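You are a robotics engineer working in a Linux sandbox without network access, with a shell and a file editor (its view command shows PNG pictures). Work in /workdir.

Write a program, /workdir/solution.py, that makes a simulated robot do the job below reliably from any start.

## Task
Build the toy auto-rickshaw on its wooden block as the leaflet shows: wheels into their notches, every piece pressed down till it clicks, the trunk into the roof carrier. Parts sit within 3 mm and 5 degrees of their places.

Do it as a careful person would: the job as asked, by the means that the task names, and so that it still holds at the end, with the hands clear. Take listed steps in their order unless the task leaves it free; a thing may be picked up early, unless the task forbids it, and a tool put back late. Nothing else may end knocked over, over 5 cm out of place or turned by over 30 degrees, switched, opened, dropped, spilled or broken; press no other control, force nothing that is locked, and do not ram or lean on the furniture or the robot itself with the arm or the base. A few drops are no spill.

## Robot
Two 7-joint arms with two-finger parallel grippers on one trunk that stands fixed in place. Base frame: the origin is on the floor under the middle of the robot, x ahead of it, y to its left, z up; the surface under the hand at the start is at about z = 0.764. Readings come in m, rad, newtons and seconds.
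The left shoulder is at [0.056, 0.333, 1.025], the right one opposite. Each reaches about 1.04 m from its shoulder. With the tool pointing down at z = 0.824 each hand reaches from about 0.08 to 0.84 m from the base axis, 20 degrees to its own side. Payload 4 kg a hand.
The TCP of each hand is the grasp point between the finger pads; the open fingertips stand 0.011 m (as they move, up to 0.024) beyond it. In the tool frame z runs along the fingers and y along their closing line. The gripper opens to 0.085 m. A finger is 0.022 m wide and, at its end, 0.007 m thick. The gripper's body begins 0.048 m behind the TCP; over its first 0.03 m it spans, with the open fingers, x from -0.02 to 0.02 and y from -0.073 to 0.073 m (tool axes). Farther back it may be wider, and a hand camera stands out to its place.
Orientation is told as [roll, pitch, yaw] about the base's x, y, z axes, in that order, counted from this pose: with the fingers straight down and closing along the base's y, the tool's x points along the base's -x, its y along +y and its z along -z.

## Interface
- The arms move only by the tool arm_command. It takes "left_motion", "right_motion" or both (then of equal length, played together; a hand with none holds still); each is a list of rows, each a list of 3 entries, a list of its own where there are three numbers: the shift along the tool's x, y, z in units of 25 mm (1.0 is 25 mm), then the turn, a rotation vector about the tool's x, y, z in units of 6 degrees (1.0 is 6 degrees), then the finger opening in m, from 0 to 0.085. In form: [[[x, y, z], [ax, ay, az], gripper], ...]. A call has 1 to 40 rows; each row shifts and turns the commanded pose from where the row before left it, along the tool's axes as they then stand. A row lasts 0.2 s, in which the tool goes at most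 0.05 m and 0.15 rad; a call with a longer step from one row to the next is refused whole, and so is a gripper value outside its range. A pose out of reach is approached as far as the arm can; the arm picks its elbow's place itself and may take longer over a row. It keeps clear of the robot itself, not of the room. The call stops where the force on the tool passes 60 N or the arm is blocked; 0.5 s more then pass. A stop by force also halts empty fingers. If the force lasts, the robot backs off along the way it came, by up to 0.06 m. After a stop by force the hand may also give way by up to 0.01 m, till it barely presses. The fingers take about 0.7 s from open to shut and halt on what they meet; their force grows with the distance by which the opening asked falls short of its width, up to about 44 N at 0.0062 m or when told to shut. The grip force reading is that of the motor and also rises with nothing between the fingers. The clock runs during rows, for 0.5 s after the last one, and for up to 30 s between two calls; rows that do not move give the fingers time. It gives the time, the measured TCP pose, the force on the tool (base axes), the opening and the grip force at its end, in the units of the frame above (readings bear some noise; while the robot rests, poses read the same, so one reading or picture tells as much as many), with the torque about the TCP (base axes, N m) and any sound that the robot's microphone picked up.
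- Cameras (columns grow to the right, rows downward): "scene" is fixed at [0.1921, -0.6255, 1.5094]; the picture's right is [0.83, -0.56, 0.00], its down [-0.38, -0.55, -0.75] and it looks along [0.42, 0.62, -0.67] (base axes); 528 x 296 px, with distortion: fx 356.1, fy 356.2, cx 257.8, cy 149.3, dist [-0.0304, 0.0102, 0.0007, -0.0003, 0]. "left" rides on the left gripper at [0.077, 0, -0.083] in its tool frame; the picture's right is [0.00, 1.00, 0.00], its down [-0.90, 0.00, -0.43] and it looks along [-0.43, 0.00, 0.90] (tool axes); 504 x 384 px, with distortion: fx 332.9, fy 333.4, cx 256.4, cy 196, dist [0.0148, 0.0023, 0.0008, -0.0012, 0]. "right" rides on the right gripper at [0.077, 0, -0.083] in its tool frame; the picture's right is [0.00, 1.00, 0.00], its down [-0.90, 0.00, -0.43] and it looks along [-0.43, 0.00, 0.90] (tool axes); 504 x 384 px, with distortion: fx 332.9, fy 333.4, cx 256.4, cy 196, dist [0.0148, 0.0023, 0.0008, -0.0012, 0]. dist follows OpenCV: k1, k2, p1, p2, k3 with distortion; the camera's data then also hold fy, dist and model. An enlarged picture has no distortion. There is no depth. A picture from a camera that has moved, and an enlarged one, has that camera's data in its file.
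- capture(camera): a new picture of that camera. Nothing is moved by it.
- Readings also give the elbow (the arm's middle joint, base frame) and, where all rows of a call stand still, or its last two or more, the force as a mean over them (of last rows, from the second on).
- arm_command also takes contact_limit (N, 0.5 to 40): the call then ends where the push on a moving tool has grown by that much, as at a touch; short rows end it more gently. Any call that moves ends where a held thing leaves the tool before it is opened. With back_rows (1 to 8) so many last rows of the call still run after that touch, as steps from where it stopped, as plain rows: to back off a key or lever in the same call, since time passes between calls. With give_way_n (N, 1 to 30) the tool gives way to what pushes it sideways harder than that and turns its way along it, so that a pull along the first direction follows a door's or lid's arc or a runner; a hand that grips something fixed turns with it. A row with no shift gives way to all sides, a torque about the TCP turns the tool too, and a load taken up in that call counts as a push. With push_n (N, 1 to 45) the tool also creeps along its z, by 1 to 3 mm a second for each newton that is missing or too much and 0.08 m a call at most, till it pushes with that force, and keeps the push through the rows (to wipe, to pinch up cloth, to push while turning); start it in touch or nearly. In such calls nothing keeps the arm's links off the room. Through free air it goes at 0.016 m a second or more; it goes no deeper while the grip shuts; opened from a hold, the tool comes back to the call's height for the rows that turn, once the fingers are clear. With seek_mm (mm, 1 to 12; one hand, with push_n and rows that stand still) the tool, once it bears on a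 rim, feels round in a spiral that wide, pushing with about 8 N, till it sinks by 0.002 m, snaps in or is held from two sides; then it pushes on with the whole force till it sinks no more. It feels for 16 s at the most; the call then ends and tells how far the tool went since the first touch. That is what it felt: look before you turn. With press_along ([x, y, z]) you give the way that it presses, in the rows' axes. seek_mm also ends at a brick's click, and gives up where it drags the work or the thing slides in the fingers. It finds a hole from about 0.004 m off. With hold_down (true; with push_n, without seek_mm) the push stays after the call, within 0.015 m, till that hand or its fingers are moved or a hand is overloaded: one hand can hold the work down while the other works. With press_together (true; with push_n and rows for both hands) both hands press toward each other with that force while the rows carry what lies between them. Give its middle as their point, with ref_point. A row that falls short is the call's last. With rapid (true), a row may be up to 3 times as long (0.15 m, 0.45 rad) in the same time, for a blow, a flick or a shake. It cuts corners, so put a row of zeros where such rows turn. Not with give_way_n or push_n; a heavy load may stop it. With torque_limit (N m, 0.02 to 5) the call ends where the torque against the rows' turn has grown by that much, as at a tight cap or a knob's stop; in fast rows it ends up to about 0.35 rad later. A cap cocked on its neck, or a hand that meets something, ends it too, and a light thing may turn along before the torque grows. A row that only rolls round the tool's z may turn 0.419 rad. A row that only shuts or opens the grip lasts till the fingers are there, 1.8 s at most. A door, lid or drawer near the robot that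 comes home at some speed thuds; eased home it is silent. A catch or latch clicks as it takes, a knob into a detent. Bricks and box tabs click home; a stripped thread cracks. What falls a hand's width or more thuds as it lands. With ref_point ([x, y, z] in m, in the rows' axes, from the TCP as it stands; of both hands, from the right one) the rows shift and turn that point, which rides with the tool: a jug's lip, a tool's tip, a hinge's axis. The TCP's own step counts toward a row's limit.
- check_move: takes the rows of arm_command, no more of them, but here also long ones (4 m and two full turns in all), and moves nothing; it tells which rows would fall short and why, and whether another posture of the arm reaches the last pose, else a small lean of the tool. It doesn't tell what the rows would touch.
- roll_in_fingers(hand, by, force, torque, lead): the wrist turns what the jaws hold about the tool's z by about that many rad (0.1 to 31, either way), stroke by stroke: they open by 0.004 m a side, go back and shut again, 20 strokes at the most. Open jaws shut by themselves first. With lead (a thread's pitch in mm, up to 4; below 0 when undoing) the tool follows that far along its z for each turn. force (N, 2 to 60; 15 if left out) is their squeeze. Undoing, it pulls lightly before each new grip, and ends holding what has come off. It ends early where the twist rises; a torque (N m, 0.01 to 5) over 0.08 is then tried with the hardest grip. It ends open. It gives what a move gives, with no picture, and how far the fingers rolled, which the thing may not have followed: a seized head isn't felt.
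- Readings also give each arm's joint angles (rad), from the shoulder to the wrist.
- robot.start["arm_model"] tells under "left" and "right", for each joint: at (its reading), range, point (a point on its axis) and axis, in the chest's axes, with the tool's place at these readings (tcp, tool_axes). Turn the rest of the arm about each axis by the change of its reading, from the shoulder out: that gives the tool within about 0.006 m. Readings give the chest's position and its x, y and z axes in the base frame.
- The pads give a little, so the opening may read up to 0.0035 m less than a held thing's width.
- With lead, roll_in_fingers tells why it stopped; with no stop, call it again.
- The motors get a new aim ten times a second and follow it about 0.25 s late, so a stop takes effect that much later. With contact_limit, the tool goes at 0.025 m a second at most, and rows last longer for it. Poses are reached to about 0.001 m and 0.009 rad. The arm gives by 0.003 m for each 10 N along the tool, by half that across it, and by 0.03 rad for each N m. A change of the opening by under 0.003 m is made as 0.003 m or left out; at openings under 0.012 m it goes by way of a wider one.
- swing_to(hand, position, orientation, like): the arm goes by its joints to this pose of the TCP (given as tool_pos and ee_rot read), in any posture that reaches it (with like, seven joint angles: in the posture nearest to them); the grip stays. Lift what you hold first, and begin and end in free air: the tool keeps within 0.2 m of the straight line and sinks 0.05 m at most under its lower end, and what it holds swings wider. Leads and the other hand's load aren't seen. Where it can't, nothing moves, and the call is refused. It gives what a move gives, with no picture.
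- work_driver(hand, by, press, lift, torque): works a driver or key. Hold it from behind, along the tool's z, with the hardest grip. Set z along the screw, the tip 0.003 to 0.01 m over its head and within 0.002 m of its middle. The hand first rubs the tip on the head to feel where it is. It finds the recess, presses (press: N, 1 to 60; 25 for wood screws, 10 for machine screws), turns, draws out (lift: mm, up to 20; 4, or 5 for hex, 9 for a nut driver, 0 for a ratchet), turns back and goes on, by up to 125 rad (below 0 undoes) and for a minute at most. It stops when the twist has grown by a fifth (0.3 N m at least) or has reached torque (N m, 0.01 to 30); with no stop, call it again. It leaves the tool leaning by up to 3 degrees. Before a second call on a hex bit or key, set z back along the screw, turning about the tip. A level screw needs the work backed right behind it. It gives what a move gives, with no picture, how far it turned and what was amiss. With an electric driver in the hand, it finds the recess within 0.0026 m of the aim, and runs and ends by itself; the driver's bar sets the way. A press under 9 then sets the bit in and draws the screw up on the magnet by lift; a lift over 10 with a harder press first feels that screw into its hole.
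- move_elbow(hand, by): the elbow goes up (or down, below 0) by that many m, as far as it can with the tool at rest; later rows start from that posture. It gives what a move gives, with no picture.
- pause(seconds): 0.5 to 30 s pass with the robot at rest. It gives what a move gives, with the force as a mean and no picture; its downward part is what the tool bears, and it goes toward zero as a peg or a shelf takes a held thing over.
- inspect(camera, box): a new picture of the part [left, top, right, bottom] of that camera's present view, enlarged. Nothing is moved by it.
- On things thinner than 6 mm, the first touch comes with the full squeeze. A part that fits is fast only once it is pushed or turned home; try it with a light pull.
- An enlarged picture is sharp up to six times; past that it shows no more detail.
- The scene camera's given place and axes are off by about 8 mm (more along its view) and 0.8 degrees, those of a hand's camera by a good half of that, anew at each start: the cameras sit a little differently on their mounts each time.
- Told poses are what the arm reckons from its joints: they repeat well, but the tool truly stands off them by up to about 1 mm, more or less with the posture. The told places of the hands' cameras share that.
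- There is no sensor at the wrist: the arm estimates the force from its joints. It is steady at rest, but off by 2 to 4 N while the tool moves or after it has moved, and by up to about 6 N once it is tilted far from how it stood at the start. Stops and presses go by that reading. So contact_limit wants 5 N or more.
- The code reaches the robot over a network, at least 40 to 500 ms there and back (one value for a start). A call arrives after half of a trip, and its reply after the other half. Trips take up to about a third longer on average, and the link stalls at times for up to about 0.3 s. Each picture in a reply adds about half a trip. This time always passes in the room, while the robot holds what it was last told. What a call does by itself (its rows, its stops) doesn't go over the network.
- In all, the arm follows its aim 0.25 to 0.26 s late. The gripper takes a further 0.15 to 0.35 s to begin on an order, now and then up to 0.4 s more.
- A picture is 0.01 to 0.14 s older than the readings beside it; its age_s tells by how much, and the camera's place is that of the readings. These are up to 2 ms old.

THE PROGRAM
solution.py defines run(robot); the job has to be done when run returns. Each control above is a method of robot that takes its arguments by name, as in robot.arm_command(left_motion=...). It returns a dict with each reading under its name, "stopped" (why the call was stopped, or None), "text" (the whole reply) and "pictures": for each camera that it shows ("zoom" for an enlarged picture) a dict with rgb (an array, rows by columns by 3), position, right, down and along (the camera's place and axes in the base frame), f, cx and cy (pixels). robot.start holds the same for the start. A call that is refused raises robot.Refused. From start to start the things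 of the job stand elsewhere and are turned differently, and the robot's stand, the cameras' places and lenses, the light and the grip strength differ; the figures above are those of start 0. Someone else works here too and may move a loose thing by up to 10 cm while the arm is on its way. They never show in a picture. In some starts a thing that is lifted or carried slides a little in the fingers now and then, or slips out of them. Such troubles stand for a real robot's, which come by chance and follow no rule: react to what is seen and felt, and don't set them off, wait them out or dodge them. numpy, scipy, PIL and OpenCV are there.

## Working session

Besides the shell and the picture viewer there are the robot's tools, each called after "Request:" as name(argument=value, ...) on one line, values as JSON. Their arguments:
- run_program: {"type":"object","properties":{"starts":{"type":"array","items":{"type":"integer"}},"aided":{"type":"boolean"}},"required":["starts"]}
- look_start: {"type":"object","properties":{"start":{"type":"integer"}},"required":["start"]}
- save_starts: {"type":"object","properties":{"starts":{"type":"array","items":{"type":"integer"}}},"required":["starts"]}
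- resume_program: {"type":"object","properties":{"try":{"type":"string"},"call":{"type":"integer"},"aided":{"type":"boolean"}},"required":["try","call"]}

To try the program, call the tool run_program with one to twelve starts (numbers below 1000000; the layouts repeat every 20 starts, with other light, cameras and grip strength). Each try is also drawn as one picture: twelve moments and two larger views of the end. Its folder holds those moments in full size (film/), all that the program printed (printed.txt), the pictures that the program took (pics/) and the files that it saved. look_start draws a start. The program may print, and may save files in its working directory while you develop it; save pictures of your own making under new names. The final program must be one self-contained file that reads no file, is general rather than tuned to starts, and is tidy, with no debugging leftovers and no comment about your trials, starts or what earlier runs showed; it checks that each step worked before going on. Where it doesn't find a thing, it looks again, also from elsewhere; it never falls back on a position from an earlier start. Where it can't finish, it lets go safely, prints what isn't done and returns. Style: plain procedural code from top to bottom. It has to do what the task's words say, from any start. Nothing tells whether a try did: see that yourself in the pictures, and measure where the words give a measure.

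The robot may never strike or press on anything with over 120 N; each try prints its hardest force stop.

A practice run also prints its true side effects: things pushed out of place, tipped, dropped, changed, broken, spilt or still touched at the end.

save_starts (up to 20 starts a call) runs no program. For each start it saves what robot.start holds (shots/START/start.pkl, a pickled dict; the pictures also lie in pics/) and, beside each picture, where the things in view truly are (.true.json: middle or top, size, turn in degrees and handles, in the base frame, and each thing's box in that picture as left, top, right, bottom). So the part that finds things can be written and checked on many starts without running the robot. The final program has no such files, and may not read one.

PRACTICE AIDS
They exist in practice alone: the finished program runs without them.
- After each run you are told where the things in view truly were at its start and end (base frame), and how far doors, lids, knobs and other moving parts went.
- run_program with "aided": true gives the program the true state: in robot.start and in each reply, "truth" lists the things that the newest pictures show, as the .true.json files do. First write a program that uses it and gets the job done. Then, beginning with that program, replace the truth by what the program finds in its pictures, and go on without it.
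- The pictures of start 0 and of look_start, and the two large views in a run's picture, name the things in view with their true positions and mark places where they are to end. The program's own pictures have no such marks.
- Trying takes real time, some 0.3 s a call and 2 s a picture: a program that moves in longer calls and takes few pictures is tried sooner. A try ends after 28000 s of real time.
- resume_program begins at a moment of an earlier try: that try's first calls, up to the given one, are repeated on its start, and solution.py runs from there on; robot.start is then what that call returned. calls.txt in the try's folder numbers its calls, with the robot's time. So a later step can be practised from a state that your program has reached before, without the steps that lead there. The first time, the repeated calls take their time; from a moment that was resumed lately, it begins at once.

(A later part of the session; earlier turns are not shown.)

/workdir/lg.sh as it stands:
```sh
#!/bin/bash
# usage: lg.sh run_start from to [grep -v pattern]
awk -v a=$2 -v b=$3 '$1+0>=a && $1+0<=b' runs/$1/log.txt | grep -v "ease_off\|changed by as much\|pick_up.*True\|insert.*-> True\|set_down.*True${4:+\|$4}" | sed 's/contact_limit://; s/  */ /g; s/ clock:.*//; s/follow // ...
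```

Request:
run_program(starts=[107,109,113,114])

```text
start 107: the program ran to its end; ended at 2163 s after 1164 calls; force stops 0; side effects: none; picture: runs/019_start107/film.png
truly, at the start (base frame, m): rear axle middle [0.685, 0.021, 0.797], turned -90.0 degrees; front wheel middle [0.62, -0.049, 0.797], turned -131.0 degrees; toy trunk middle [0.585, -0.42, 0.793], turned -90.0 degrees; toy floor middle [0.49, 0.23, 0.798], turned -90.0 degrees; front mudguard middle [0.676, 0.095, 0.793], turned 34.0 degrees; toy headlamp middle [0.605, 0.139, 0.789], turned -90.0 degrees; passenger seat middle [0.605, 0.332, 0.804], turned -90.0 degrees; driver seat middle [0.765, 0.289, 0.78], turned 0.0 degrees; toy handlebar middle [0.605, 0.195, 0.806], turned -90.0 degrees; front cowl middle [0.665, -0.325, 0.801], turned -90.0 degrees; toy windscreen middle [0.665, -0.275, 0.796], turned -90.0 degrees; rear shell middle [0.665, -0.409, 0.821], turned -90.0 degrees; grille door middle [0.71, 0.31, 0.817], turned -90.0 degrees; grille door middle [0.67, 0.31, 0.817], turned -90.0 degrees; toy canopy middle [0.49, -0.323, 0.792], turned -90.0 degrees; roof carrier middle [0.665, -0.175, 0.783], turned -90.0 degrees
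truly, at the end (base frame, m): rear axle middle [0.54, 0.042, 0.8], turned 90.0 degrees; front wheel middle [0.541, -0.149, 0.8], turned -90.0 degrees; toy trunk middle [0.586, -0.418, 0.793], turned -90.0 degrees; toy floor middle [0.541, -0.008, 0.824], turned -90.0 degrees; front mudguard middle [0.54, -0.139, 0.82], turned -90.0 degrees; toy headlamp middle [0.54, -0.142, 0.85], turned -90.0 degrees; passenger seat middle [0.541, 0.035, 0.84], turned -90.0 degrees; driver seat middle [0.54, -0.05, 0.824], turned -90.0 degrees; toy handlebar middle [0.54, -0.073, 0.841], turned -90.0 degrees; front cowl middle [0.54, -0.09, 0.836], turned -90.0 degrees; toy windscreen middle [0.54, -0.09, 0.881], turned -90.0 degrees; rear shell middle [0.541, 0.048, 0.856], turned -90.0 degrees; grille door middle [0.588, -0.035, 0.852], turned -90.0 degrees; grille door middle [0.492, -0.035, 0.852], turned -90.0 degrees; toy canopy middle [0.541, -0.011, 0.917], turned -90.0 degrees; roof carrier middle [0.648, 0.309, 0.79], turned 90.0 degrees
solution.py:2239: UserWarning: Gimbal lock detected. Setting third angle to zero since it is not possible to uniquely determine all angles.
  def log(*a): print('%4.0f'%(_job[0] or {}).get('clock',0),' '*_depth[0]+' '.join(_fmt(x) for x in a),file=_log,flush=True)
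Not fitted: roof carrier, trunk

start 109: the program ran to its end; ended at 3560 s after 1763 calls; force stops 0; side effects: none; picture: runs/019_start109/film.png
truly, at the start (base frame, m): rear axle middle [0.685, -0.029, 0.797], turned -90.0 degrees; front wheel middle [0.638, -0.119, 0.797], turned -12.0 degrees; toy trunk middle [0.531, -0.521, 0.782], turned 180.0 degrees; toy floor middle [0.49, 0.18, 0.798], turned -90.0 degrees; front mudguard middle [0.731, 0.082, 0.794], turned 114.0 degrees; toy headlamp middle [0.605, 0.089, 0.789], turned -90.0 degrees; passenger seat middle [0.605, 0.282, 0.804], turned -90.0 degrees; driver seat middle [0.769, 0.231, 0.778], turned -9.0 degrees; toy handlebar middle [0.605, 0.145, 0.806], turned -90.0 degrees; front cowl middle [0.665, -0.375, 0.801], turned -90.0 degrees; toy windscreen middle [0.665, -0.325, 0.796], turned -90.0 degrees; rear shell middle [0.665, -0.459, 0.821], turned -90.0 degrees; grille door middle [0.71, 0.26, 0.817], turned -90.0 degrees; grille door middle [0.67, 0.26, 0.817], turned -90.0 degrees; toy canopy middle [0.49, -0.373, 0.792], turned -90.0 degrees; roof carrier middle [0.734, -0.203, 0.782], turned 5.0 degrees
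truly, at the end (base frame, m): rear axle middle [0.543, -0.009, 0.8], turned -91.0 degrees; front wheel middle [0.54, -0.199, 0.8], turned -91.0 degrees; toy trunk middle [0.402, 0.356, 0.777], turned -143.0 degrees; toy floor middle [0.542, -0.059, 0.824], turned -90.0 degrees; front mudguard middle [0.541, -0.19, 0.82], turned -91.0 degrees; toy headlamp middle [0.541, -0.193, 0.85], turned -91.0 degrees; passenger seat middle [0.542, -0.016, 0.84], turned -90.0 degrees; driver seat middle [0.542, -0.101, 0.824], turned -90.0 degrees; toy handlebar middle [0.542, -0.124, 0.841], turned 90.0 degrees; front cowl middle [0.541, -0.141, 0.836], turned -90.0 degrees; toy windscreen middle [0.541, -0.141, 0.881], turned -90.0 degrees; rear shell middle [0.542, -0.003, 0.856], turned -90.0 degrees; grille door middle [0.59, -0.086, 0.852], turned -90.0 degrees; grille door middle [0.494, -0.086, 0.852], turned -91.0 degrees; toy canopy middle [0.542, -0.062, 0.917], turned -90.0 degrees; roof carrier middle [0.542, -0.029, 0.92], turned -91.0 degrees
solution.py:2287: RuntimeWarning: invalid value encountered in arccos
  t=time.process_time(); p=f(job,name); tl=lambda T:np.degrees(np.arccos(-T[2,2]))
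Not fitted: trunk

start 113: the program ran to its end; ended at 2062 s after 1069 calls; force stops 0; side effects: none; picture: runs/019_start113/film.png
truly, at the start (base frame, m): rear axle middle [0.735, 0.121, 0.797], turned -90.0 degrees; front wheel middle [0.679, 0.034, 0.797], turned -75.0 degrees; toy trunk middle [0.604, -0.375, 0.782], turned -173.0 degrees; toy floor middle [0.54, 0.33, 0.798], turned -90.0 degrees; front mudguard middle [0.735, 0.22, 0.794], turned -90.0 degrees; toy headlamp middle [0.655, 0.239, 0.789], turned -90.0 degrees; passenger seat middle [0.655, 0.432, 0.804], turned -90.0 degrees; driver seat middle [0.655, 0.35, 0.788], turned -90.0 degrees; toy handlebar middle [0.655, 0.295, 0.806], turned -90.0 degrees; front cowl middle [0.715, -0.225, 0.801], turned -90.0 degrees; toy windscreen middle [0.715, -0.175, 0.796], turned -90.0 degrees; rear shell middle [0.715, -0.309, 0.821], turned -90.0 degrees; grille door middle [0.76, 0.41, 0.817], turned -90.0 degrees; grille door middle [0.72, 0.41, 0.817], turned -90.0 degrees; toy canopy middle [0.54, -0.223, 0.792], turned -90.0 degrees; roof carrier middle [0.715, -0.075, 0.783], turned -90.0 degrees
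truly, at the end (base frame, m): rear axle middle [0.592, 0.141, 0.8], turned -90.0 degrees; front wheel middle [0.592, -0.049, 0.8], turned 90.0 degrees; toy trunk middle [0.605, -0.379, 0.781], turned -178.0 degrees; toy floor middle [0.592, 0.09, 0.824], turned -90.0 degrees; front mudguard middle [0.591, -0.041, 0.82], turned -90.0 degrees; toy headlamp middle [0.591, -0.043, 0.85], turned -90.0 degrees; passenger seat middle [0.592, 0.133, 0.84], turned -90.0 degrees; driver seat middle [0.592, 0.048, 0.824], turned 90.0 degrees; toy handlebar middle [0.592, 0.025, 0.841], turned -90.0 degrees; front cowl middle [0.592, 0.009, 0.836], turned -90.0 degrees; toy windscreen middle [0.592, 0.009, 0.881], turned -90.0 degrees; rear shell middle [0.592, 0.147, 0.856], turned -90.0 degrees; grille door middle [0.64, 0.063, 0.852], turned 90.0 degrees; grille door middle [0.544, 0.064, 0.852], turned 90.0 degrees; toy canopy middle [0.592, 0.088, 0.917], turned -90.0 degrees; roof carrier middle [0.706, 0.423, 0.79], turned 90.0 degrees
Not fitted: roof carrier, trunk

start 114: the program ran to its end; ended at 1419 s after 792 calls; force stops 0; side effects: none; picture: runs/019_start114/film.png
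truly, at the start (base frame, m): rear axle middle [0.735, 0.071, 0.797], turned -90.0 degrees; front wheel middle [0.485, -0.047, 0.797], turned -176.0 degrees; toy trunk middle [0.635, -0.37, 0.793], turned -90.0 degrees; toy floor middle [0.54, 0.28, 0.798], turned -90.0 degrees; front mudguard middle [0.735, 0.17, 0.794], turned -90.0 degrees; toy headlamp middle [0.655, 0.189, 0.789], turned -90.0 degrees; passenger seat middle [0.655, 0.382, 0.804], turned -90.0 degrees; driver seat middle [0.656, 0.445, 0.78], turned 88.0 degrees; toy handlebar middle [0.655, 0.245, 0.806], turned -90.0 degrees; front cowl middle [0.715, -0.275, 0.801], turned -90.0 degrees; toy windscreen middle [0.715, -0.225, 0.796], turned -90.0 degrees; rear shell middle [0.715, -0.359, 0.821], turned -90.0 degrees; grille door middle [0.76, 0.36, 0.817], turned -90.0 degrees; grille door middle [0.72, 0.36, 0.817], turned -90.0 degrees; toy canopy middle [0.54, -0.273, 0.792], turned -90.0 degrees; roof carrier middle [0.777, -0.108, 0.783], turned -35.0 degrees
truly, at the end (base frame, m): rear axle middle [0.593, 0.089, 0.8], turned -90.0 degrees; front wheel middle [0.591, -0.101, 0.8], turned -91.0 degrees; toy trunk middle [0.636, -0.37, 0.793], turned -90.0 degrees; toy floor middle [0.592, 0.039, 0.824], turned -90.0 degrees; front mudguard middle [0.592, -0.092, 0.82], turned -90.0 degrees; toy headlamp middle [0.592, -0.094, 0.85], turned -90.0 degrees; passenger seat middle [0.592, 0.082, 0.84], turned -90.0 degrees; driver seat middle [0.592, -0.003, 0.824], turned -90.0 degrees; toy handlebar middle [0.592, -0.026, 0.841], turned -90.0 degrees; front cowl middle [0.592, -0.042, 0.836], turned -90.0 degrees; toy windscreen middle [0.592, -0.042, 0.881], turned -90.0 degrees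; rear shell middle [0.592, 0.096, 0.856], turned -90.0 degrees; grille door middle [0.64, 0.012, 0.852], turned -90.0 degrees; grille door middle [0.544, 0.012, 0.852], turned 89.0 degrees; toy canopy middle [0.541, -0.273, 0.792], turned -90.0 degrees; roof carrier middle [0.779, -0.108, 0.783], turned -35.0 degrees
solution.py:2239: UserWarning: Gimbal lock detected. Setting third angle to zero since it is not possible to uniquely determine all angles.
  def log(*a): print('%4.0f'%(_job[0] or {}).get('clock',0),' '*_depth[0]+' '.join(_fmt(x) for x in a),file=_log,flush=True)
Not fitted: canopy, roof carrier, trunk
```

```bash
cd /workdir && cp -r src src_019; for s in 107 109 113 114; do echo "## $s"; grep "==\|END\|CRASH" runs/019_start$s/log.txt | awk '{printf "%s:%s%s ", $1,$3,($4=="call"?"":$4)}'; echo; done; grep -n "== canopy" runs/019_start114/log.txt; ./lg.sh 019_start114 1250 1500 | head -60
```

```text
## 107
148:rearaxle 190:frontwheel 231:floor 275:mudguard 338:driverseat 430:passengerseat 485:headlamp 577:handlebar 618:rearshell 678:cowl 762:windscreen 809:rightdoor 860:leftdoor 906:canopy 988:roofcarrier 2156:fitted14 
## 109
219:rearaxle 261:frontwheel 301:floor 350:mudguard 444:driverseat 688:passengerseat 738:headlamp 882:handlebar 934:rearshell 1003:cowl 1088:windscreen 1130:rightdoor 1182:leftdoor 1234:canopy 1543:roofcarrier 2260:trunk 3548:fitted15 
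## 113
111:rearaxle 153:frontwheel 190:floor 224:mudguard 265:driverseat 310:passengerseat 350:headlamp 416:handlebar 454:rearshell 509:cowl 584:windscreen 624:rightdoor 670:leftdoor 714:canopy 800:roofcarrier 2022:fitted14 
## 114
153:rearaxle 194:frontwheel 237:floor 285:mudguard 331:driverseat 846:passengerseat 890:headlamp 965:handlebar 1010:rearshell 1115:cowl 1206:windscreen 1253:rightdoor 1297:leftdoor 1345:canopy 1414:fitted13 
374:1345 == canopy call 746 frame [592 5.1 805]
1253 fit_piece windscreen -> True
1253 == right door call 700 frame [592 4.4 805]
1253 PLAN right door <-355.7 130.3 -25.0|0 0 0.6> l w5 come17 go17 tilt 1>0 tip(-0 0 57) lean1 0s
1263 track v248 0.72 (-0.1 -1.3 0|-0.1 0.1 -0.7)
1277 check_grip v251 v252 0.57 (-0.6 0.2 -0.3|0.2 0 0.1) | l249 0.66(-0.8 0.1 0) r250 0.65(-0.3 -0.6 -0.4)
1286 check_grip v255 v256 0.43 (0.2 0.3 -0.5|0 -0.1 0.2) | l253 0.40(0 0.7 0) r254 0.65(-0.5 -0.9 -0.4)
1294 ! heard: snap
1294 lower {10} at [0.6 -0.5 0.3] F [-2.9 -0.9 4.4] w6.0 
1297 fit_piece right door -> True
1297 == left door call 721 frame [593 5.2 805]
1297 PLAN left door <-355.1 169.0 -25.0|-0.1 0 1.5> l w5 come17 go17 tilt 4>1 tip(-0 0 57) lean4 1s
1306 track v257 0.76 (-0.1 0.6 0|1.2 0 -1.4)
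1316 check_grip v260 v261 0.60 (0.1 -0.1 -0.6|-0.1 -0.1 0) | l258 0.56(0.8 -0.7 0) r259 0.62(-0.6 -0.5 -0.1)
1325 check_grip v264 v265 0.51 (-1.3 0.7 0.2|0.3 1.1 0.3) | l262 0.44(-0.6 0.1 0) r263 0.59(-0.4 -0.5 -0.1)
1333 lower {10} at [-0.3 0.2 1.5] F [-0.6 1.0 6.0] w6.0 
1335 push_down {} at [-0.1 0.6 1.2] F [0 1.7 9.6] w6.0 
1336 ! heard: snap
1336 push_down {} at [0 0.5 0.1] F [-1.7 -0.6 12.7] w6.0 
1345 fit_piece left door -> True
1345 == canopy call 746 frame [592 5.1 805]
1345 PLAN canopy <196.5 -49.7 -24.7|0 -0.1 0> r w10 come22 go22 tilt 2>1 tip(111 -5 18) lean3 1s
1359 pick_up canopy -> False
1359 PLAN canopy <196.5 -49.7 -24.7|0 -0.1 0> r w10 come22 go22 tilt 2>1 tip(111 -5 18) lean3 0s
1363 pick_up canopy -> False
1363 PLAN canopy <196.5 -49.7 -24.7|0 -0.1 0> r w10 come22 go22 tilt 2>1 tip(111 -5 18) lean3 0s
1368 pick_up canopy -> False
1368 PLAN canopy <196.5 -49.7 -24.7|0 -0.1 0> r w10 come22 go22 tilt 2>1 tip(111 -5 18) lean3 0s
1372 pick_up canopy -> False
1372 PLAN canopy <196.5 -49.7 -24.7|0 -0.1 0> r w10 come22 go22 tilt 2>1 tip(111 -5 18) lean3 0s
1376 pick_up canopy -> False
1376 PLAN canopy <196.5 -49.7 -24.7|0 -0.1 0> r w10 come22 go22 tilt 2>1 tip(111 -5 18) lean3 0s
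1380 pick_up canopy -> False
1380 PLAN canopy <196.5 -49.7 -24.7|0 -0.1 0> r w10 come22 go22 tilt 2>1 tip(111 -5 18) lean3 0s
1384 pick_up canopy -> False
1384 PLAN canopy <196.5 -49.7 -24.7|0 -0.1 0> r w10 come22 go22 tilt 2>1 tip(111 -5 18) lean3 0s
1388 pick_up canopy -> False
1388 PLAN canopy <196.5 -49.7 -24.7|0 -0.1 0> r w10 come22 go22 tilt 2>1 tip(111 -5 18) lean3 0s
1393 pick_up canopy -> False
1393 PLAN canopy <196.5 -49.7 -24.7|0 -0.1 0> r w10 come22 go22 tilt 2>1 tip(111 -5 18) lean3 0s
1397 pick_up canopy -> False
1397 PLAN canopy <196.5 -49.7 -24.7|0 -0.1 0> r w10 come22 go22 tilt 2>1 tip(111 -5 18) lean3 0s
1401 pick_up canopy -> False
1401 PLAN canopy <196.5 -49.7 -24.7|0 -0.1 0> r w10 come22 go22 tilt 2>1 tip(111 -5 18) lean3 0s
1405 pick_up canopy -> False
1405 PLAN canopy <196.5 -49.7 -24.7|0 -0.1 0> r w10 come22 go22 tilt 2>1 tip(111 -5 18) lean3 0s
1409 pick_up canopy -> False
1409 PLAN canopy <196.5 -49.7 -24.7|0 -0.1 0> r w10 come22 go22 tilt 2>1 tip(111 -5 18) lean3 0s
1414 pick_up canopy -> False
1414 fit_piece canopy -> False
1414 END fitted 13 calls 790 pics 266 real 2173
```

View /workdir/runs/019_start109/film.png

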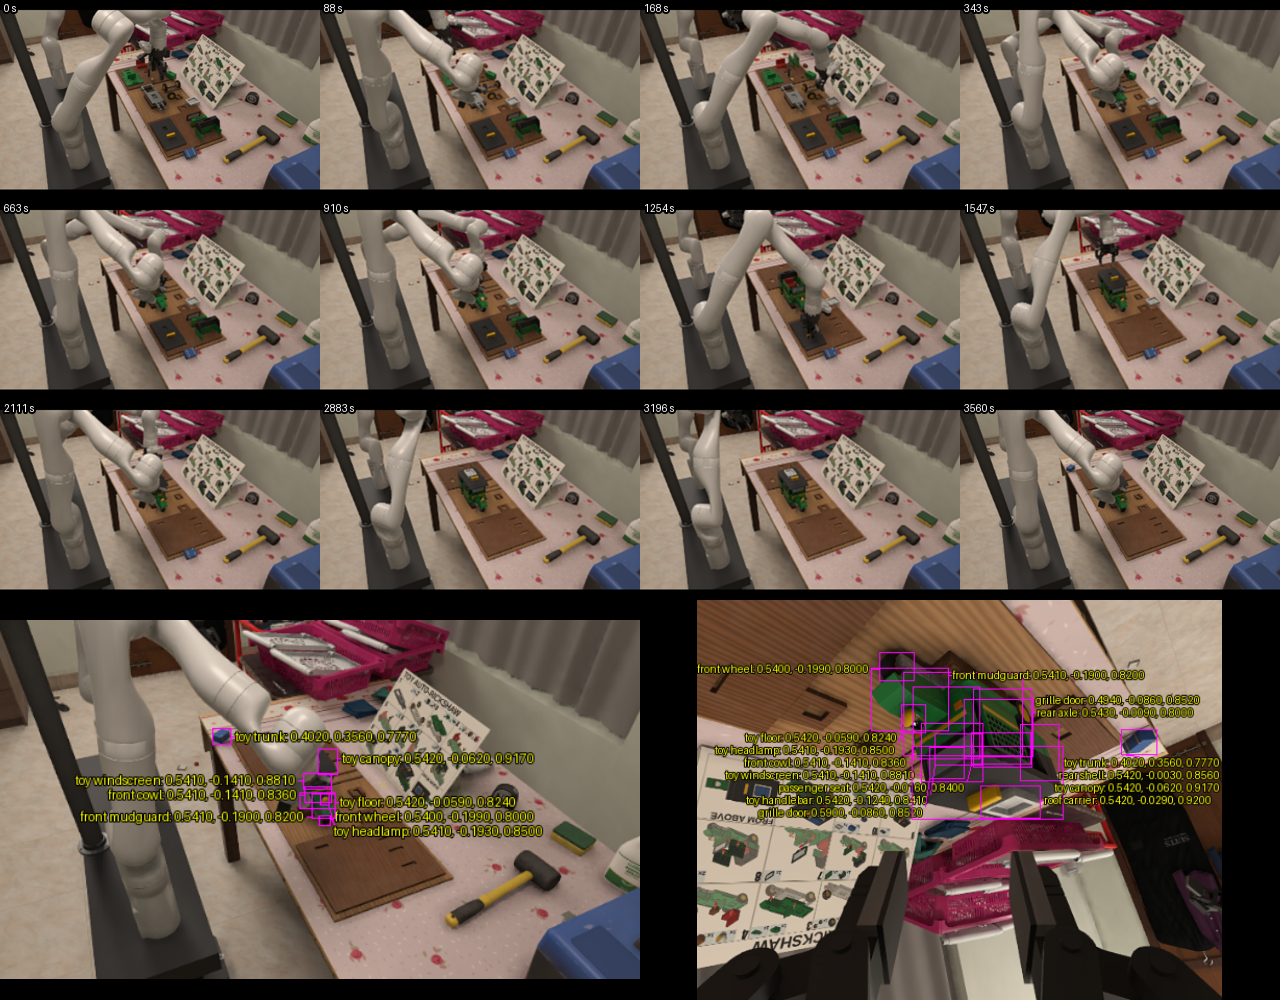

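```bash
cd /workdir && ./lg.sh 019_start107 906 1180 | head -90
```

```text
 906 fit_piece left door -> True
 906 == canopy call 504 frame [542 -45.1 805]
 906 PLAN canopy <196.8 -49.8 -25.0|0 -0.1 0> r w10 come22 go22 tilt 0>0 tip(111 -0 18) 1s
 921 track v192 0.84 (0 -1.0 0.4|0 0.2 -0.1)
 932 check_grip v195 v196 0.60 (-0.4 0 -1.2|0.1 -0.4 0.1) | r193 0.00(0.6 0.2 0) l194 0.68(-0.4 1.5 1.0)
 938 check_grip v199 v200 0.63 (0 0.1 0.1|-0.1 0 -0.1) | r197 0.00(0.5 0.3 0) l198 0.68(-0.4 1.6 0.9)
 948 lower {10} at [0.4 1.0 3.5] F [-0.5 -3.6 6.3] w12.0 
 950 check_grip v203 v204 0.65 (0 -0.2 1.6|0 0.7 0.1) | r201 0.00(-0.3 0.4 0) l202 0.62(-0.8 1.9 0.4)
 958 inspect_piece v207 v208 0.70 (0.2 0.3 1.6|-0.1 -0.3 -0.3) | r205 0.00(0.1 0.3 0) l206 0.61(-0.7 1.9 0.5)
 978 lower {8} at [-114.0 -0.3 112.3] F [1.4 2.9 1.6] w0.0 
 979 push_down {} at [-113.9 -0.2 112.1] F [0.9 3.5 5.2] w0.0 
 981 ! heard: snap
 981 push_down {} at [-114.2 -0.4 110.8] F [0.8 2.7 9.0] w0.0 
 988 press_home canopy -> left
 988 fit_piece canopy -> True
 988 == roof carrier call 547 frame [542 -45.1 805]
 988 PLAN roof carrier <130.3 125.2 -24.9|0 0 0> r w54 come66 go66 tilt 0>0 tip(-0 0 5) 1s
1005 track v209 0.91 (0.1 -0.5 0.2|-0.1 -0.4 0.1)
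1016 check_grip v212 v213 0.79 (-0.1 0.1 -0.4|0.1 -0.2 0) | r210 0.55(-1.1 0.6 0) l211 0.65(-0.5 1.2 0.9)
1021 check_grip v216 v217 0.80 (0.1 0 -0.1|0 -0.2 -0.1) | r214 0.60(-0.2 0.3 0) l215 0.65(0.1 0.9 0.7)
1029 lower {10} at [0.9 -0.5 6.5] F [0.1 0 0.5] w54.0 
1031 check_grip v220 v221 0.78 (0.2 0 0.3|0.1 -0.6 0.2) | r218 0.62(0.1 0.1 0) l219 0.64(0 0.9 0.6)
1039 lower {10} at [1.3 -0.1 6.9] F [-1.3 -1.8 0.2] w54.0 
1040 check_grip v224 v225 0.78 (0.2 0 -0.3|-0.2 -0.4 0) | r222 0.62(-0.2 -0.1 0) l223 0.63(-0.2 1.0 0.9)
1048 lower {10} at [1.6 -0.2 5.5] F [0.2 -0.3 -1.3] w54.0 
1054 lower {10} at [0.3 1.4 7.8] F [0.3 -1.0 0] w54.0 
1059 lower {10} at [-2.0 1.0 8.3] F [0.1 -0.5 -1.2] w54.0 
1064 lower {10} at [-1.2 -0.2 8.3] F [1.3 -0.8 0.8] w54.0 
1069 lower {10} at [-0.7 -1.8 8.0] F [1.2 -0.8 -0.9] w54.0 
1074 lower {10} at [1.8 -0.5 6.5] F [0.6 -0.1 -0.5] w54.0 
1080 lower {10} at [1.6 -0.2 5.7] F [0.2 0.9 0.1] w54.0 
1082 check_grip v228 v229 0.80 (0.1 0 0|-0.1 -0.2 -0.1) | r226 0.65(0.1 0 0) l227 0.65(-0.2 0.8 1.0)
1090 lower {10} at [1.4 -0.4 6.6] F [0 -2.4 -0.7] w54.0 
1095 lower {10} at [1.1 0.2 5.7] F [-0.8 -1.7 -1.9] w54.0 
1101 lower {10} at [-1.1 0.3 7.9] F [0.3 -0.4 -0.6] w54.0 
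1106 lower {10} at [-1.9 -0.7 8.3] F [1.0 1.2 -1.4] w54.0 
1111 lower {10} at [0.2 -1.0 6.9] F [3.4 0.8 -1.0] w54.0 
1116 lower {10} at [0.7 -0.5 6.2] F [0.1 0.2 -1.0] w54.0 
1122 lower {10} at [1.2 0.9 8.2] F [0.1 0.2 0.6] w54.0 
1127 lower {10} at [-1.3 3.4 8.4] F [0.9 -0.3 -2.1] w54.0 
1132 lower {10} at [-3.4 0.5 8.4] F [0.3 -0.5 0.4] w54.0 
1137 lower {10} at [-2.3 -2.8 8.5] F [0.6 -0.8 -0.3] w54.0 
1142 lower {10} at [1.3 -2.3 5.4] F [1.9 0.6 -1.8] w54.0 
1150 lower {10} at [2.2 -0.3 6.0] F [0.7 -1.3 -1.2] w54.0 
1155 lower {10} at [1.9 3.5 8.2] F [0.2 0.5 -0.9] w54.0 
1157 insert roof carrier -> False
1163 lower {6} at [-213.4 -60.9 -128.0] F [0.3 -1.1 -0.4] w54.0 
1166 put_aside right -> None
```

```bash
cd /workdir && ./lg.sh 019_start109 1234 1543 | head -60; echo ....; ./lg.sh 019_start109 2190 2420 | head -60
```

```text
1234 fit_piece left door -> True
1234 == canopy call 623 frame [541 -93.5 804]
1234 PLAN canopy <196.7 -50.0 -25.2|0 -0.1 -0.1> r w10 come22 go22 tilt nan>nan tip(111 -0 18) 1s
1250 track v236 0.78 (1.0 -0.1 0|-0.1 -0.1 0.1)
1261 check_grip v239 v240 0.62 (-0.3 -0.1 -1.7|0.3 -0.8 0) | r237 0.00(1.4 0.2 0) l238 0.67(-0.6 2.4 2.0)
1268 check_grip v243 v244 0.59 (0 0.2 -0.1|-0.1 0 -0.1) | r241 0.00(1.6 0.4 0) l242 0.64(-0.4 2.2 1.9)
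1278 lower {10} at [0.3 0.2 4.6] F [0.6 0.6 1.7] w12.0 
1278 check_grip v247 v248 0.65 (-0.3 0.2 2.0|-0.1 1.0 0.1) | r245 0.00(1.7 0.4 0) l246 0.59(-0.3 2.3 1.8)
1284 check_grip v251 v252 0.64 (0.2 -0.2 -0.4|0.1 0 0.1) | r249 0.00(1.3 0.4 0) l250 0.67(-0.4 2.3 1.9)
1294 lower {10} at [-0.3 0.9 4.7] F [1.1 -1.7 5.9] w12.0 
1296 check_grip v255 v256 0.65 (-0.5 0.1 2.1|-0.1 0.9 -0.1) | r253 0.00(1.6 0.4 0) l254 0.60(-0.4 2.3 1.7)
1303 check_grip v259 v260 0.62 (0 0 -0.4|0.1 -0.2 0.1) | r257 0.00(1.9 0.2 0) l258 0.63(-0.5 2.3 1.8)
1312 lower {10} at [-0.7 0.5 5.8] F [0.9 -3.3 6.7] w12.0 
1317 check_grip v263 v264 0.65 (-0.1 -0.1 1.0|-0.1 0.5 0) | r261 0.00(1.4 0.2 0) l262 0.60(-0.6 2.5 1.7)
1323 check_grip v267 v268 0.63 (0 -0.2 -0.7|0 -0.5 -0.1) | r265 0.00(1.7 0.3 0) l266 0.63(-0.7 2.6 1.8)
1333 lower {10} at [-0.3 0.3 5.8] F [0.3 -2.4 6.6] w12.0 
1337 check_grip v271 v272 0.65 (-0.1 -0.3 0.9|0 0.5 0.1) | r269 0.00(1.3 0.2 0) l270 0.61(-0.6 2.6 1.7)
1343 insert canopy -> False
1351 lower {6} at [-320.0 -60.3 -122.1] F [1.2 0.2 -0.4] w12.0 
1354 put_aside right -> None
1377 study canopy v273.. True 0.733 <-435.9 -60.0 -24.7|0.4 -0.4 0.4>
1377 search canopy -> True
1377 PLAN canopy <-435.9 -60.0 -24.7|0.4 -0.4 0.4> l w10 come22 go22 tilt 1>nan tip(111 -10 18) 0s
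1387 track v276 0.75 (-0.4 0 0|0.1 0.1 0)
1397 !  6 (left hand): the held thing left the tool
1397 insert canopy -> False
1400 put_aside left -> None
1417 study canopy v277.. False -0.309 None
1450 study canopy v283.. True 0.723 <-419.5 -89.7 -24.4|0.4 -0.4 7.4>
1450 locate canopy -> True
1450 search canopy -> True
1450 PLAN canopy <-419.5 -89.7 -24.4|0.4 -0.4 7.4> l w10 come22 go22 tilt 1>nan tip(111 -10 18) 0s
1460 track v286 0.79 (-0.3 0.2 -0.5|0.1 -0.3 0)
1473 check_grip v289 v290 0.64 (-0.5 -0.1 -0.3|-0.2 0.8 0) | l287 0.00(1.6 0 0) r288 0.61(-1.2 -1.3 1.0)
1480 check_grip v293 v294 0.61 (0 -0.1 -0.4|-0.2 -0.2 0) | l291 0.00(1.6 0 0) r292 0.60(-1.1 -1.1 0.8)
1489 lower {10} at [1.2 0.2 1.4] F [-0.4 -1.0 -0.2] w12.0 
1489 check_grip v297 v298 0.65 (0 0 0.2|-0.1 0.1 0) | l295 0.00(1.4 -0.7 0) r296 0.55(-1.3 -1.5 0.9)
1498 inspect_piece v301 v302 0.69 (1.4 0 1.6|0 0.1 -0.2) | l299 0.00(1.4 -0.9 0) r300 0.56(-1.4 -1.4 1.0)
1517 lower {8} at [-113.4 0.2 111.7] F [-0.3 -0.2 1.2] w0.0 
1519 push_down {} at [-113.4 0.5 111.6] F [-1.0 -0.6 4.8] w0.0 
1521 push_down {} at [-113.4 0.5 111.5] F [-1.9 -1.2 9.1] w0.0 
1523 push_down {} at [-113.4 0.7 111.5] F [-2.9 -2.0 13.3] w0.0 
1524 push_down {} at [-113.5 0.8 111.4] F [-3.8 -2.6 17.6] w0.0 
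1526 push_down {} at [-113.5 1.0 111.4] F [-4.7 -3.3 21.8] w0.0 
1528 push_down {} at [-113.5 1.2 111.4] F [-5.7 -4.0 25.9] w0.0 
1530 push_down {} at [-113.6 1.3 111.3] F [-6.7 -4.7 30.0] w0.0 
1532 push_down {} at [-113.7 1.5 111.3] F [-7.7 -5.5 34.3] w0.0 
1534 push_down {} at [-113.7 1.6 111.3] F [-8.5 -5.9 37.1] w0.0 
1543 press_home canopy -> right
1543 fit_piece canopy -> True
1543 == roof carrier call 775 frame [541 -93.5 804]
1543 PLAN roof carrier <109.2 193.2 -24.3|-0.3 0 95.2> r w54 come66 go66 tilt 0>nan tip(-0 0 5) 1s
....
2201 study roof carrier v378.. True 0.847 <-258.0 79.8 -17.7|-0.2 -0.3 0.1>
2201 locate roof carrier -> True
2201 search roof carrier -> True
2201 PLAN roof carrier <-258.0 79.8 -17.7|-0.2 -0.3 0.1> l w54 come66 go66 tilt 0>nan tip(-0 0 5) 0s
2208 track v381 0.90 (-0.5 -0.2 0.2|0.2 0.4 0)
2220 check_grip v384 v385 0.53 (0.2 -0.1 0.3|-0.2 0.1 0) | l382 0.53(0.7 1.1 0) r383 0.58(-1.7 -1.8 0.1)
2227 check_grip v388 v389 0.46 (0 0 -0.1|-0.1 0 0) | l386 0.49(-1.2 0.3 0) r387 0.59(-1.4 -1.6 0.4)
2237 lower {10} at [0.4 0 11.4] F [-2.9 1.0 4.8] w54.0 
2239 push_down {} at [0.4 0.1 11.0] F [-3.4 1.5 8.0] w54.0 
2241 push_down {} at [0.4 0 10.6] F [-4.1 2.3 12.1] w54.0 
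2242 push_down {} at [0.4 0.1 10.3] F [-5.2 3.1 16.3] w54.0 
2244 push_down {} at [0.4 0.2 10.1] F [-5.9 3.8 19.1] w54.0 
2246 push_down {} at [0.6 0.1 9.1] F [-6.9 4.6 22.3] w54.0 
2247 push_down {} at [0.7 0.2 8.6] F [-7.9 5.5 25.9] w54.0 
2249 push_down {} at [0.8 0.3 8.4] F [-8.9 6.3 29.2] w54.0 
2250 ! heard: snap
2250 push_down {} at [0.8 0.2 4.8] F [-6.7 2.9 24.9] w54.0 
2260 fit_piece roof carrier -> True
2260 == trunk call 1148 frame [542 -94.5 804]
2260 PLAN trunk <423.6 -9.8 -36.8|17.3 0.2 90.3> r w38 come50 go50 tilt 17>nan tip(-0 0 19) 2s
2277 track v390 0.09 (0.3 1.1 -0.3|0 0 -0.1)
2277 pick_up trunk -> False
2293 study trunk v391.. False 0.147 None
2319 study trunk v397.. True 0.893 <481.1 -77.8 -41.9|-0.7 0.1 86.9>
2319 locate trunk -> True
2319 search trunk -> True
2319 PLAN trunk <481.1 -77.8 -41.9|-0.7 0.1 86.9> r w38 come50 go50 tilt 1>nan tip(-0 0 19) 1s
2329 track v400 0.89 (-0.4 -0.1 0.1|0.2 -0.1 0)
2342 check_grip v403 v404 0.60 (0.1 0 0.3|0.2 0.2 0.1) | r401 0.72(0.5 0.6 0) l402 0.47(-0.9 1.9 -0.3)
2349 check_grip v407 v408 0.93 (0.1 0 0|0.1 -0.3 0) | r405 0.63(-0.4 0.1 0) l406 0.46(-2.4 2.3 -8.3)
2359 lower {5} at [-0.9 0.8 41.7] F [2.2 -0.4 -1.3] w38.0 
2359 check_grip v411 0.94 (0.1 0 0.1|0 -0.1 -0.1) | r409 0.55(-1.2 2.4 0) l410 0.29(0.1 1.5 2.9)
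2365 check_grip v414 0.00 (0 0 0|0 0 0) | r412 0.39(0.8 6.1 0) l413 0.27(0 -0.2 0)
2365 check_grip v414 0.00 (0 0 0|0 0 0)
2365 insert trunk -> False
2377 lower {6} at [387.4 58.3 -151.2] F [0.4 0.4 0] w38.0 
2380 put_aside right -> None
2396 study trunk v415.. True 0.915 <320.5 57.9 -37.4|0 0.1 178.9>
2396 search trunk -> True
2396 PLAN trunk <320.5 57.9 -37.4|0 0.1 178.9> r w54 come66 go66 tilt 30>nan tip(0 -3 18) 0s
2408 track v418 0.91 (0.8 0.2 -0.1|-0.2 -0.2 0.1)
```

```bash
cd /workdir && sed -n 1,149p src/b_models.py; cat t15.py
```

```text
# ---------------------------------------------------------------- the kit
# Vehicle axes: x forward, z up, origin in the mouth of the frame's main socket. A piece's origin is its peg's root.

def pair(make):
    return [make(-1), make(1)]


def frame_model():
    solids = [box((-50, 55), 72, (-16, 0), "grey"), box((-125.3, -117.3), 54, (-16, 0), "grey"),
              box((55, 77), 40, (-16, 0), "grey")]
    for back, notch, front, inner, outer in ((-125.3, -85.3, -50, 27, 36), (77, 105.2, 118.2, 9, 18)):
        for y in ((inner, outer), (-inner, -outer)):
            solids.append(box((back, front), y, (-16, -8), "grey"))
            solids += [prism([(end, -8), (end, 0), (notch + s * 5.2, 0), (notch + s * 3.8, -2), (notch + s * 3.8, -8)],
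                             y, "grey") for end, s in ((back, -1), (front, 1))]
    return solids, mouth((0, 0, 0), 40.8, 24.8) + mouth((66, 0, 0), 10.8, 22.8)


def tyre(y):
    return [turned(1, [(y - 7.5, 22), (y - 4.5, 24.9), (y + 4.5, 24.9), (y + 7.5, 22)], "black", sides=28),
            turned(1, [(y - 7.8, 15), (y + 7.8, 15)], "yellow", sides=20)]


def axle_model():
    return tyre(-45.5) + tyre(45.5) + [turned(1, [(-45, 3.5), (45, 3.5)], "chrome", sides=12)], []


def wheel_model():
    return tyre(0) + [turned(1, [(-17, 3.5), (17, 3.5)], "chrome", sides=12)], []


def floor_model():
    sockets = [(-115, 0, 10.6, 40.6), (-76, 0, 24.6, 30.6), (7, 0, 16.6, 22.6), (30, 0, 8.6, 8.6),
               (46.5, 0, 9.6, 40.6), (-8, 48, 60.6, 4.6), (-8, -48, 60.6, 4.6)]
    return ([box((-55, 55), 110, (0, 9), "green"), box((-125, -55), 74, (0, 9), "green"),
             box((-17, -9), 55.6, (6, 43.2), "green", 1.9), peg(40, 24, "green")],
            [rim for x, y, length, width in sockets for rim in mouth((x, y, 9), length, width)])


def mudguard_model():
    cheek = [(9.5, 0), (44.9, 0), (59.1, 19.7), (59.1, 21), (47.5, 25), (9.5, 25)]
    return ([box((-9.5, 47.5), 35.7, (25, 35), "green"), box((-9.5, 9.5), 35.7, (0, 25), "green"), peg(10, 22, "green"),
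             prism([(47.5, 35), (60.5, 30.5), (67.9, 19.6), (65.7, 17.8), (47.5, 25)], 35.7, "green"),
             *pair(lambda s: prism(cheek, (s * 17.85, s * 13.85), "green"))], mouth((31.3, 0, 35), 10.6, 10.6))


def headlamp_model():
    return [turned(0, [(-11.1, 5.9), (-4.1, 10.8), (8.2, 10.8)], "chrome", (0, 0, 13.9)),
            turned(0, [(8.2, 10), (10.6, 7.6), (12, 2)], "yellow", (0, 0, 13.9)),
            box(14, 14, (0, 6), "grey", 0.6), peg(10, 10, "chrome")], []


def driver_seat_model():
    return [box(24, 33.8, (0, 24), "tan", 4), peg(16, 22, "tan")], []


def passenger_seat_model():
    return [box((-22.8, 18.8), 67.4, (0, 21.7), "red", 3.6), box((-22.8, -12.2), 67.4, (17, 55.7), "red", 3.6),
            peg(24, 30, "red")], []


def handlebar_model():
    return [box(10.2, 10.8, (0, 51), "black", 0.6), turned(1, [(-17, 4.1), (17, 4.1)], "black", (0, 0, 53), 16),
            peg(8, 8, "black"), *pair(lambda s: turned(1, [(s * 17, 5.1), (s * 33, 5.1)], "red", (0, 0, 53), 16))], []


def shell_model():
    return ([box(20, 109.8, (51, 89.2), "black"), box(20, 109.8, (17, 51), "green"), box(20, 73, (0, 17), "green"),
             peg(10, 40, "green"), box((-10.6, -9), 60.5, (60, 80), "white"), box((-10.6, -9), 106, (42, 47), "yellow"),
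             *pair(lambda s: box((-11, -9), (s * 36, s * 50), (24, 32), "red")),
             *pair(lambda s: box((10, 56.4), (s * 50.4, s * 54.7), (17, 51), "green")),
             *pair(lambda s: prism([(10, 51), (42.4, 51), (27, 88.8), (10, 88.8)], (s * 50.4, s * 54.7), "black"))],
            mouth((0, 0, 89.2), 10.6, 36.8))


def cowl_model():
    return ([box(17, 83.9, (40, 49), "green"), box(17, 83.9, (0, 42.5), "green", 2.2), peg(9, 40, "green"),
             box((7, 8.9), 80, (32.5, 38), "yellow"),
             *pair(lambda s: box((7, 9), (s * 28, s * 38), (18.3, 26.3), "yellow"))], mouth((0, 0, 49), 4.6, 48.6))


def windscreen_model():
    return [box(6, 82, (0, 5.8), "black"), box(6, 82, (35, 39.8), "black"), peg(4, 48, "black"),
            *pair(lambda s: box(6, (s * 35, s * 41), (5.8, 35), "black"))], []


def door_model():
    return [box(85.7, 5, (0, 80.8), "green"), peg(60, 4, "green"), box(85, 5.8, (20.5, 25.5), "yellow")], []


def canopy_model():
    visor = [(152, 11.6), (166.6, 8.9), (175.3, 0.4), (173.9, -2.3), (152, 4.6)]
    return [box((-13.6, 153), 114, (0, 11.6), "black", 0.4), prism(visor, 109.6, "black"), peg(10, 36, "black"),
            box((106, 115.6), 43.7, (8, 32.5), "yellow", 2.6)], mouth((48.4, 0, 11.6), 24.6, 20.6)


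def carrier_model():
    return [box(68, 54, (0, 3.8), "white"), peg(24, 20, "white"),
            *pair(lambda s: box((s * 28, s * 34), 54, (3.8, 13.3), "white")),
            *pair(lambda s: box(56, (s * 20, s * 27), (3.8, 13.3), "white"))], []


def trunk_model():
    return [box(54, 37.6, (0.3, 25.7), "blue", 1.6),
            *pair(lambda s: box((s * 13.7, s * 16.3), 38.4, (0, 26), "yellow", 1))], []


BOARD_TOP, TRAY_TOP, TABLE_TOP = -33, -25, -41


def board_model():
    fittings = [((-410, -155), (-109.5, 196.5), TRAY_TOP), ((160, 400), (-109.5, 196.5), TRAY_TOP),
                ((105, 160), (97, 153), TRAY_TOP), ((-88, -81.5), (88, 201), -28), ((-49, -42.5), (88, 201), -28),
                ((2.5, 9.5), (124.5, 168), -28), ((41, 48), (124.5, 168), -28), ((7.5, 43), (127.5, 136.5), -20.7),
                ((7.5, 43), (154, 165), -20.7), ((-57.7, 62.2), 87.5, -17), ((-125.4, -114.5), 69, -17),
                ((-135.6, -125.5), 59, -11), *pair(lambda s: ((-50, 62.2), (s * 36.3, s * 43.8), -11)),
                *pair(lambda s: ((56, 62.2), (s * 21, s * 36.3), -11))]
    return [box((-424, 415), (-119, 210), (TABLE_TOP, BOARD_TOP), "wood"),
            *[box(x, y, (BOARD_TOP, top), "walnut") for x, y, top in fittings]], []


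def leaflet_model():
    """The sheet as if it lay flat, its lower edge along x."""
    cells = [mouth((x, y, 0), 101.6, 88.4) for x in (-152.4, -50.8, 50.8, 152.4) for y in (51.2, 139.6, 228)]
    return [box(423, (-1, 299), (-4, 0), "paper")], [rim for cell in cells for rim in cell]


HALF_TURN = [np.eye(4), rigid(about(EZ, 180))]
ROLLING = [rigid(about(EZ, flip) @ about(EY, spin)) for flip in (0, 180) for spin in range(0, 360, 15)]


def piece(model, place, pocket, pinches, twins=(np.eye(4),), clicks=True):
    """place and pocket: where the origin goes and where the board keeps it. twins: turns that leave it the same.

    A pinch is (closing axis, x range, y range, z range): a box whose two faces across that axis the pads may hold."""
    return dict(model=model, place=offset(*place), pocket=offset(*pocket), pinches=pinches, twins=twins, clicks=clicks)


DOOR_PINCHES = [(1, 85, 5, (0, 81)), (2, (32, 43), 5, (0, 81)), (2, (-43, -32), 5, (0, 81))]
KIT = {
    "rear axle": piece(axle_model, (-85.3, 0, -4.8), (-65.3, 145, -8),
                       [(0, 7, 60, 2), (1, 34, (38, 53), 34), (0, 50, (41, 50), 2)], ROLLING, False),
    "front wheel": piece(wheel_model, (105.2, 0, -4.8), (25, 145, -8),
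                         [(1, 20, 15.4, (6, 21)), (0, 50, 9, 2)], ROLLING, False),
    "floor": piece(floor_model, (0, 0, 0.2), (-240, -50, TRAY_TOP),
                   [(0, (-17, -9), 52, (9, 41)), (1, (-16, -10), 55.6, (9, 41)), (1, (-125, -55), 74, (0, 9)),
                    (1, 40, 24, (-6, 0)), (2, 110, 110, (0, 9))]),
    "mudguard": piece(mudguard_model, (66, 0, 0.2), (-194.5, 145, TRAY_TOP),
                      [(1, (-9.5, 47), 35.7, (0, 35)), (2, (10, 44), 35.7, (0, 35)), (2, 8, 20, (-7.3, 35))]),
from h import *
run,start=sys.argv[1:3]
job,V=load_dump(run,int(start))
ims=[]
for a in sys.argv[3:]:
    i,*nm=a.split(':'); v=V[int(i)]
    items=[]
    if nm and nm[0]=='h': items=[(job['shapes'][v['holds']],steady_tool(job[v['hand']],v['told'])@v['grip'])]
    elif nm and nm[0]: items=[(job['shapes'][n],v['poses'][n]) for n in job['shapes'] if n in v['poses'] and any(x in n for x in nm)]
    im=draw(v,items); cv2.putText(im,str(i),(5,20),0,0.6,(0,0,255),2); ims.append(im)
n=3 if len(ims)>4 else 2
while len(ims)%n: ims.append(np.zeros_like(ims[0]))
ims=[cv2.resize(i,(504,383)) for i in ims]
cv2.imwrite('pics/t.png',np.vstack([np.hstack(ims[k:k+n]) for k in range(0,len(ims),n)]))
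```

```bash
cd /workdir && grep -h "heard" runs/019_start109/log.txt | cut -c1-200 | sed 's/stopped in row//; s/the push on the tool//' | tail -22; awk '$1>=2227 && $1<=2240' runs/019_start109/log.txt | cut -c1-220; python t15.py 019 107 216:h 217:h 220:h 221:h 228:h 229:h
```

```text
 341     !  heard: snap
 434     !  heard: snap
 678     !  heard: snap
 728     !  heard: snap
 851     !  10 (right hand): the force on the tool changed by as much as was asked; the commanded pose now lies on the row's li heard: snap
 925     !  heard: snap
 992     !  heard: snap
1080     !  heard: snap
1124     !  heard: snap
1173     !  heard: snap
1225     !  heard: snap
1397     !  6 (left hand): the held thing left the tool; the commanded pose is now the measured one heard: thud
1517     !  10 (right hand): the force on the tool changed by as much as was asked; the commanded pose now lies on the row's li heard: snap
2120     !  9 (left hand): the held thing left the tool; the commanded pose is now the measured one heard: thud
2250     !  heard: snap
3382     !  heard: thud
2227   check_grip v388 v389 0.46 (-0.0 -0.0 -0.1|-0.1 -0.0 0.0) | l386 0.49(-1.2 0.3 -0.0) r387 0.59(-1.4 -1.6 0.4)
2237   lower {contact_limit:10} at [0.4, 0.0, 11.4] F [-2.9, 1.0, 4.8] w54.0 
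2239   push_down {} at [0.4, 0.1, 11.0] F [-3.4, 1.5, 8.0] w54.0 Traceback (most recent call last):
  File "/workdir/t15.py", line 8, in <module>
    if nm and nm[0]=='h': items=[(job['shapes'][v['holds']],steady_tool(job[v['hand']],v['told'])@v['grip'])]
                                  ~~~~~~~~~~~~~^^^^^^^^^^^^
KeyError: None
```

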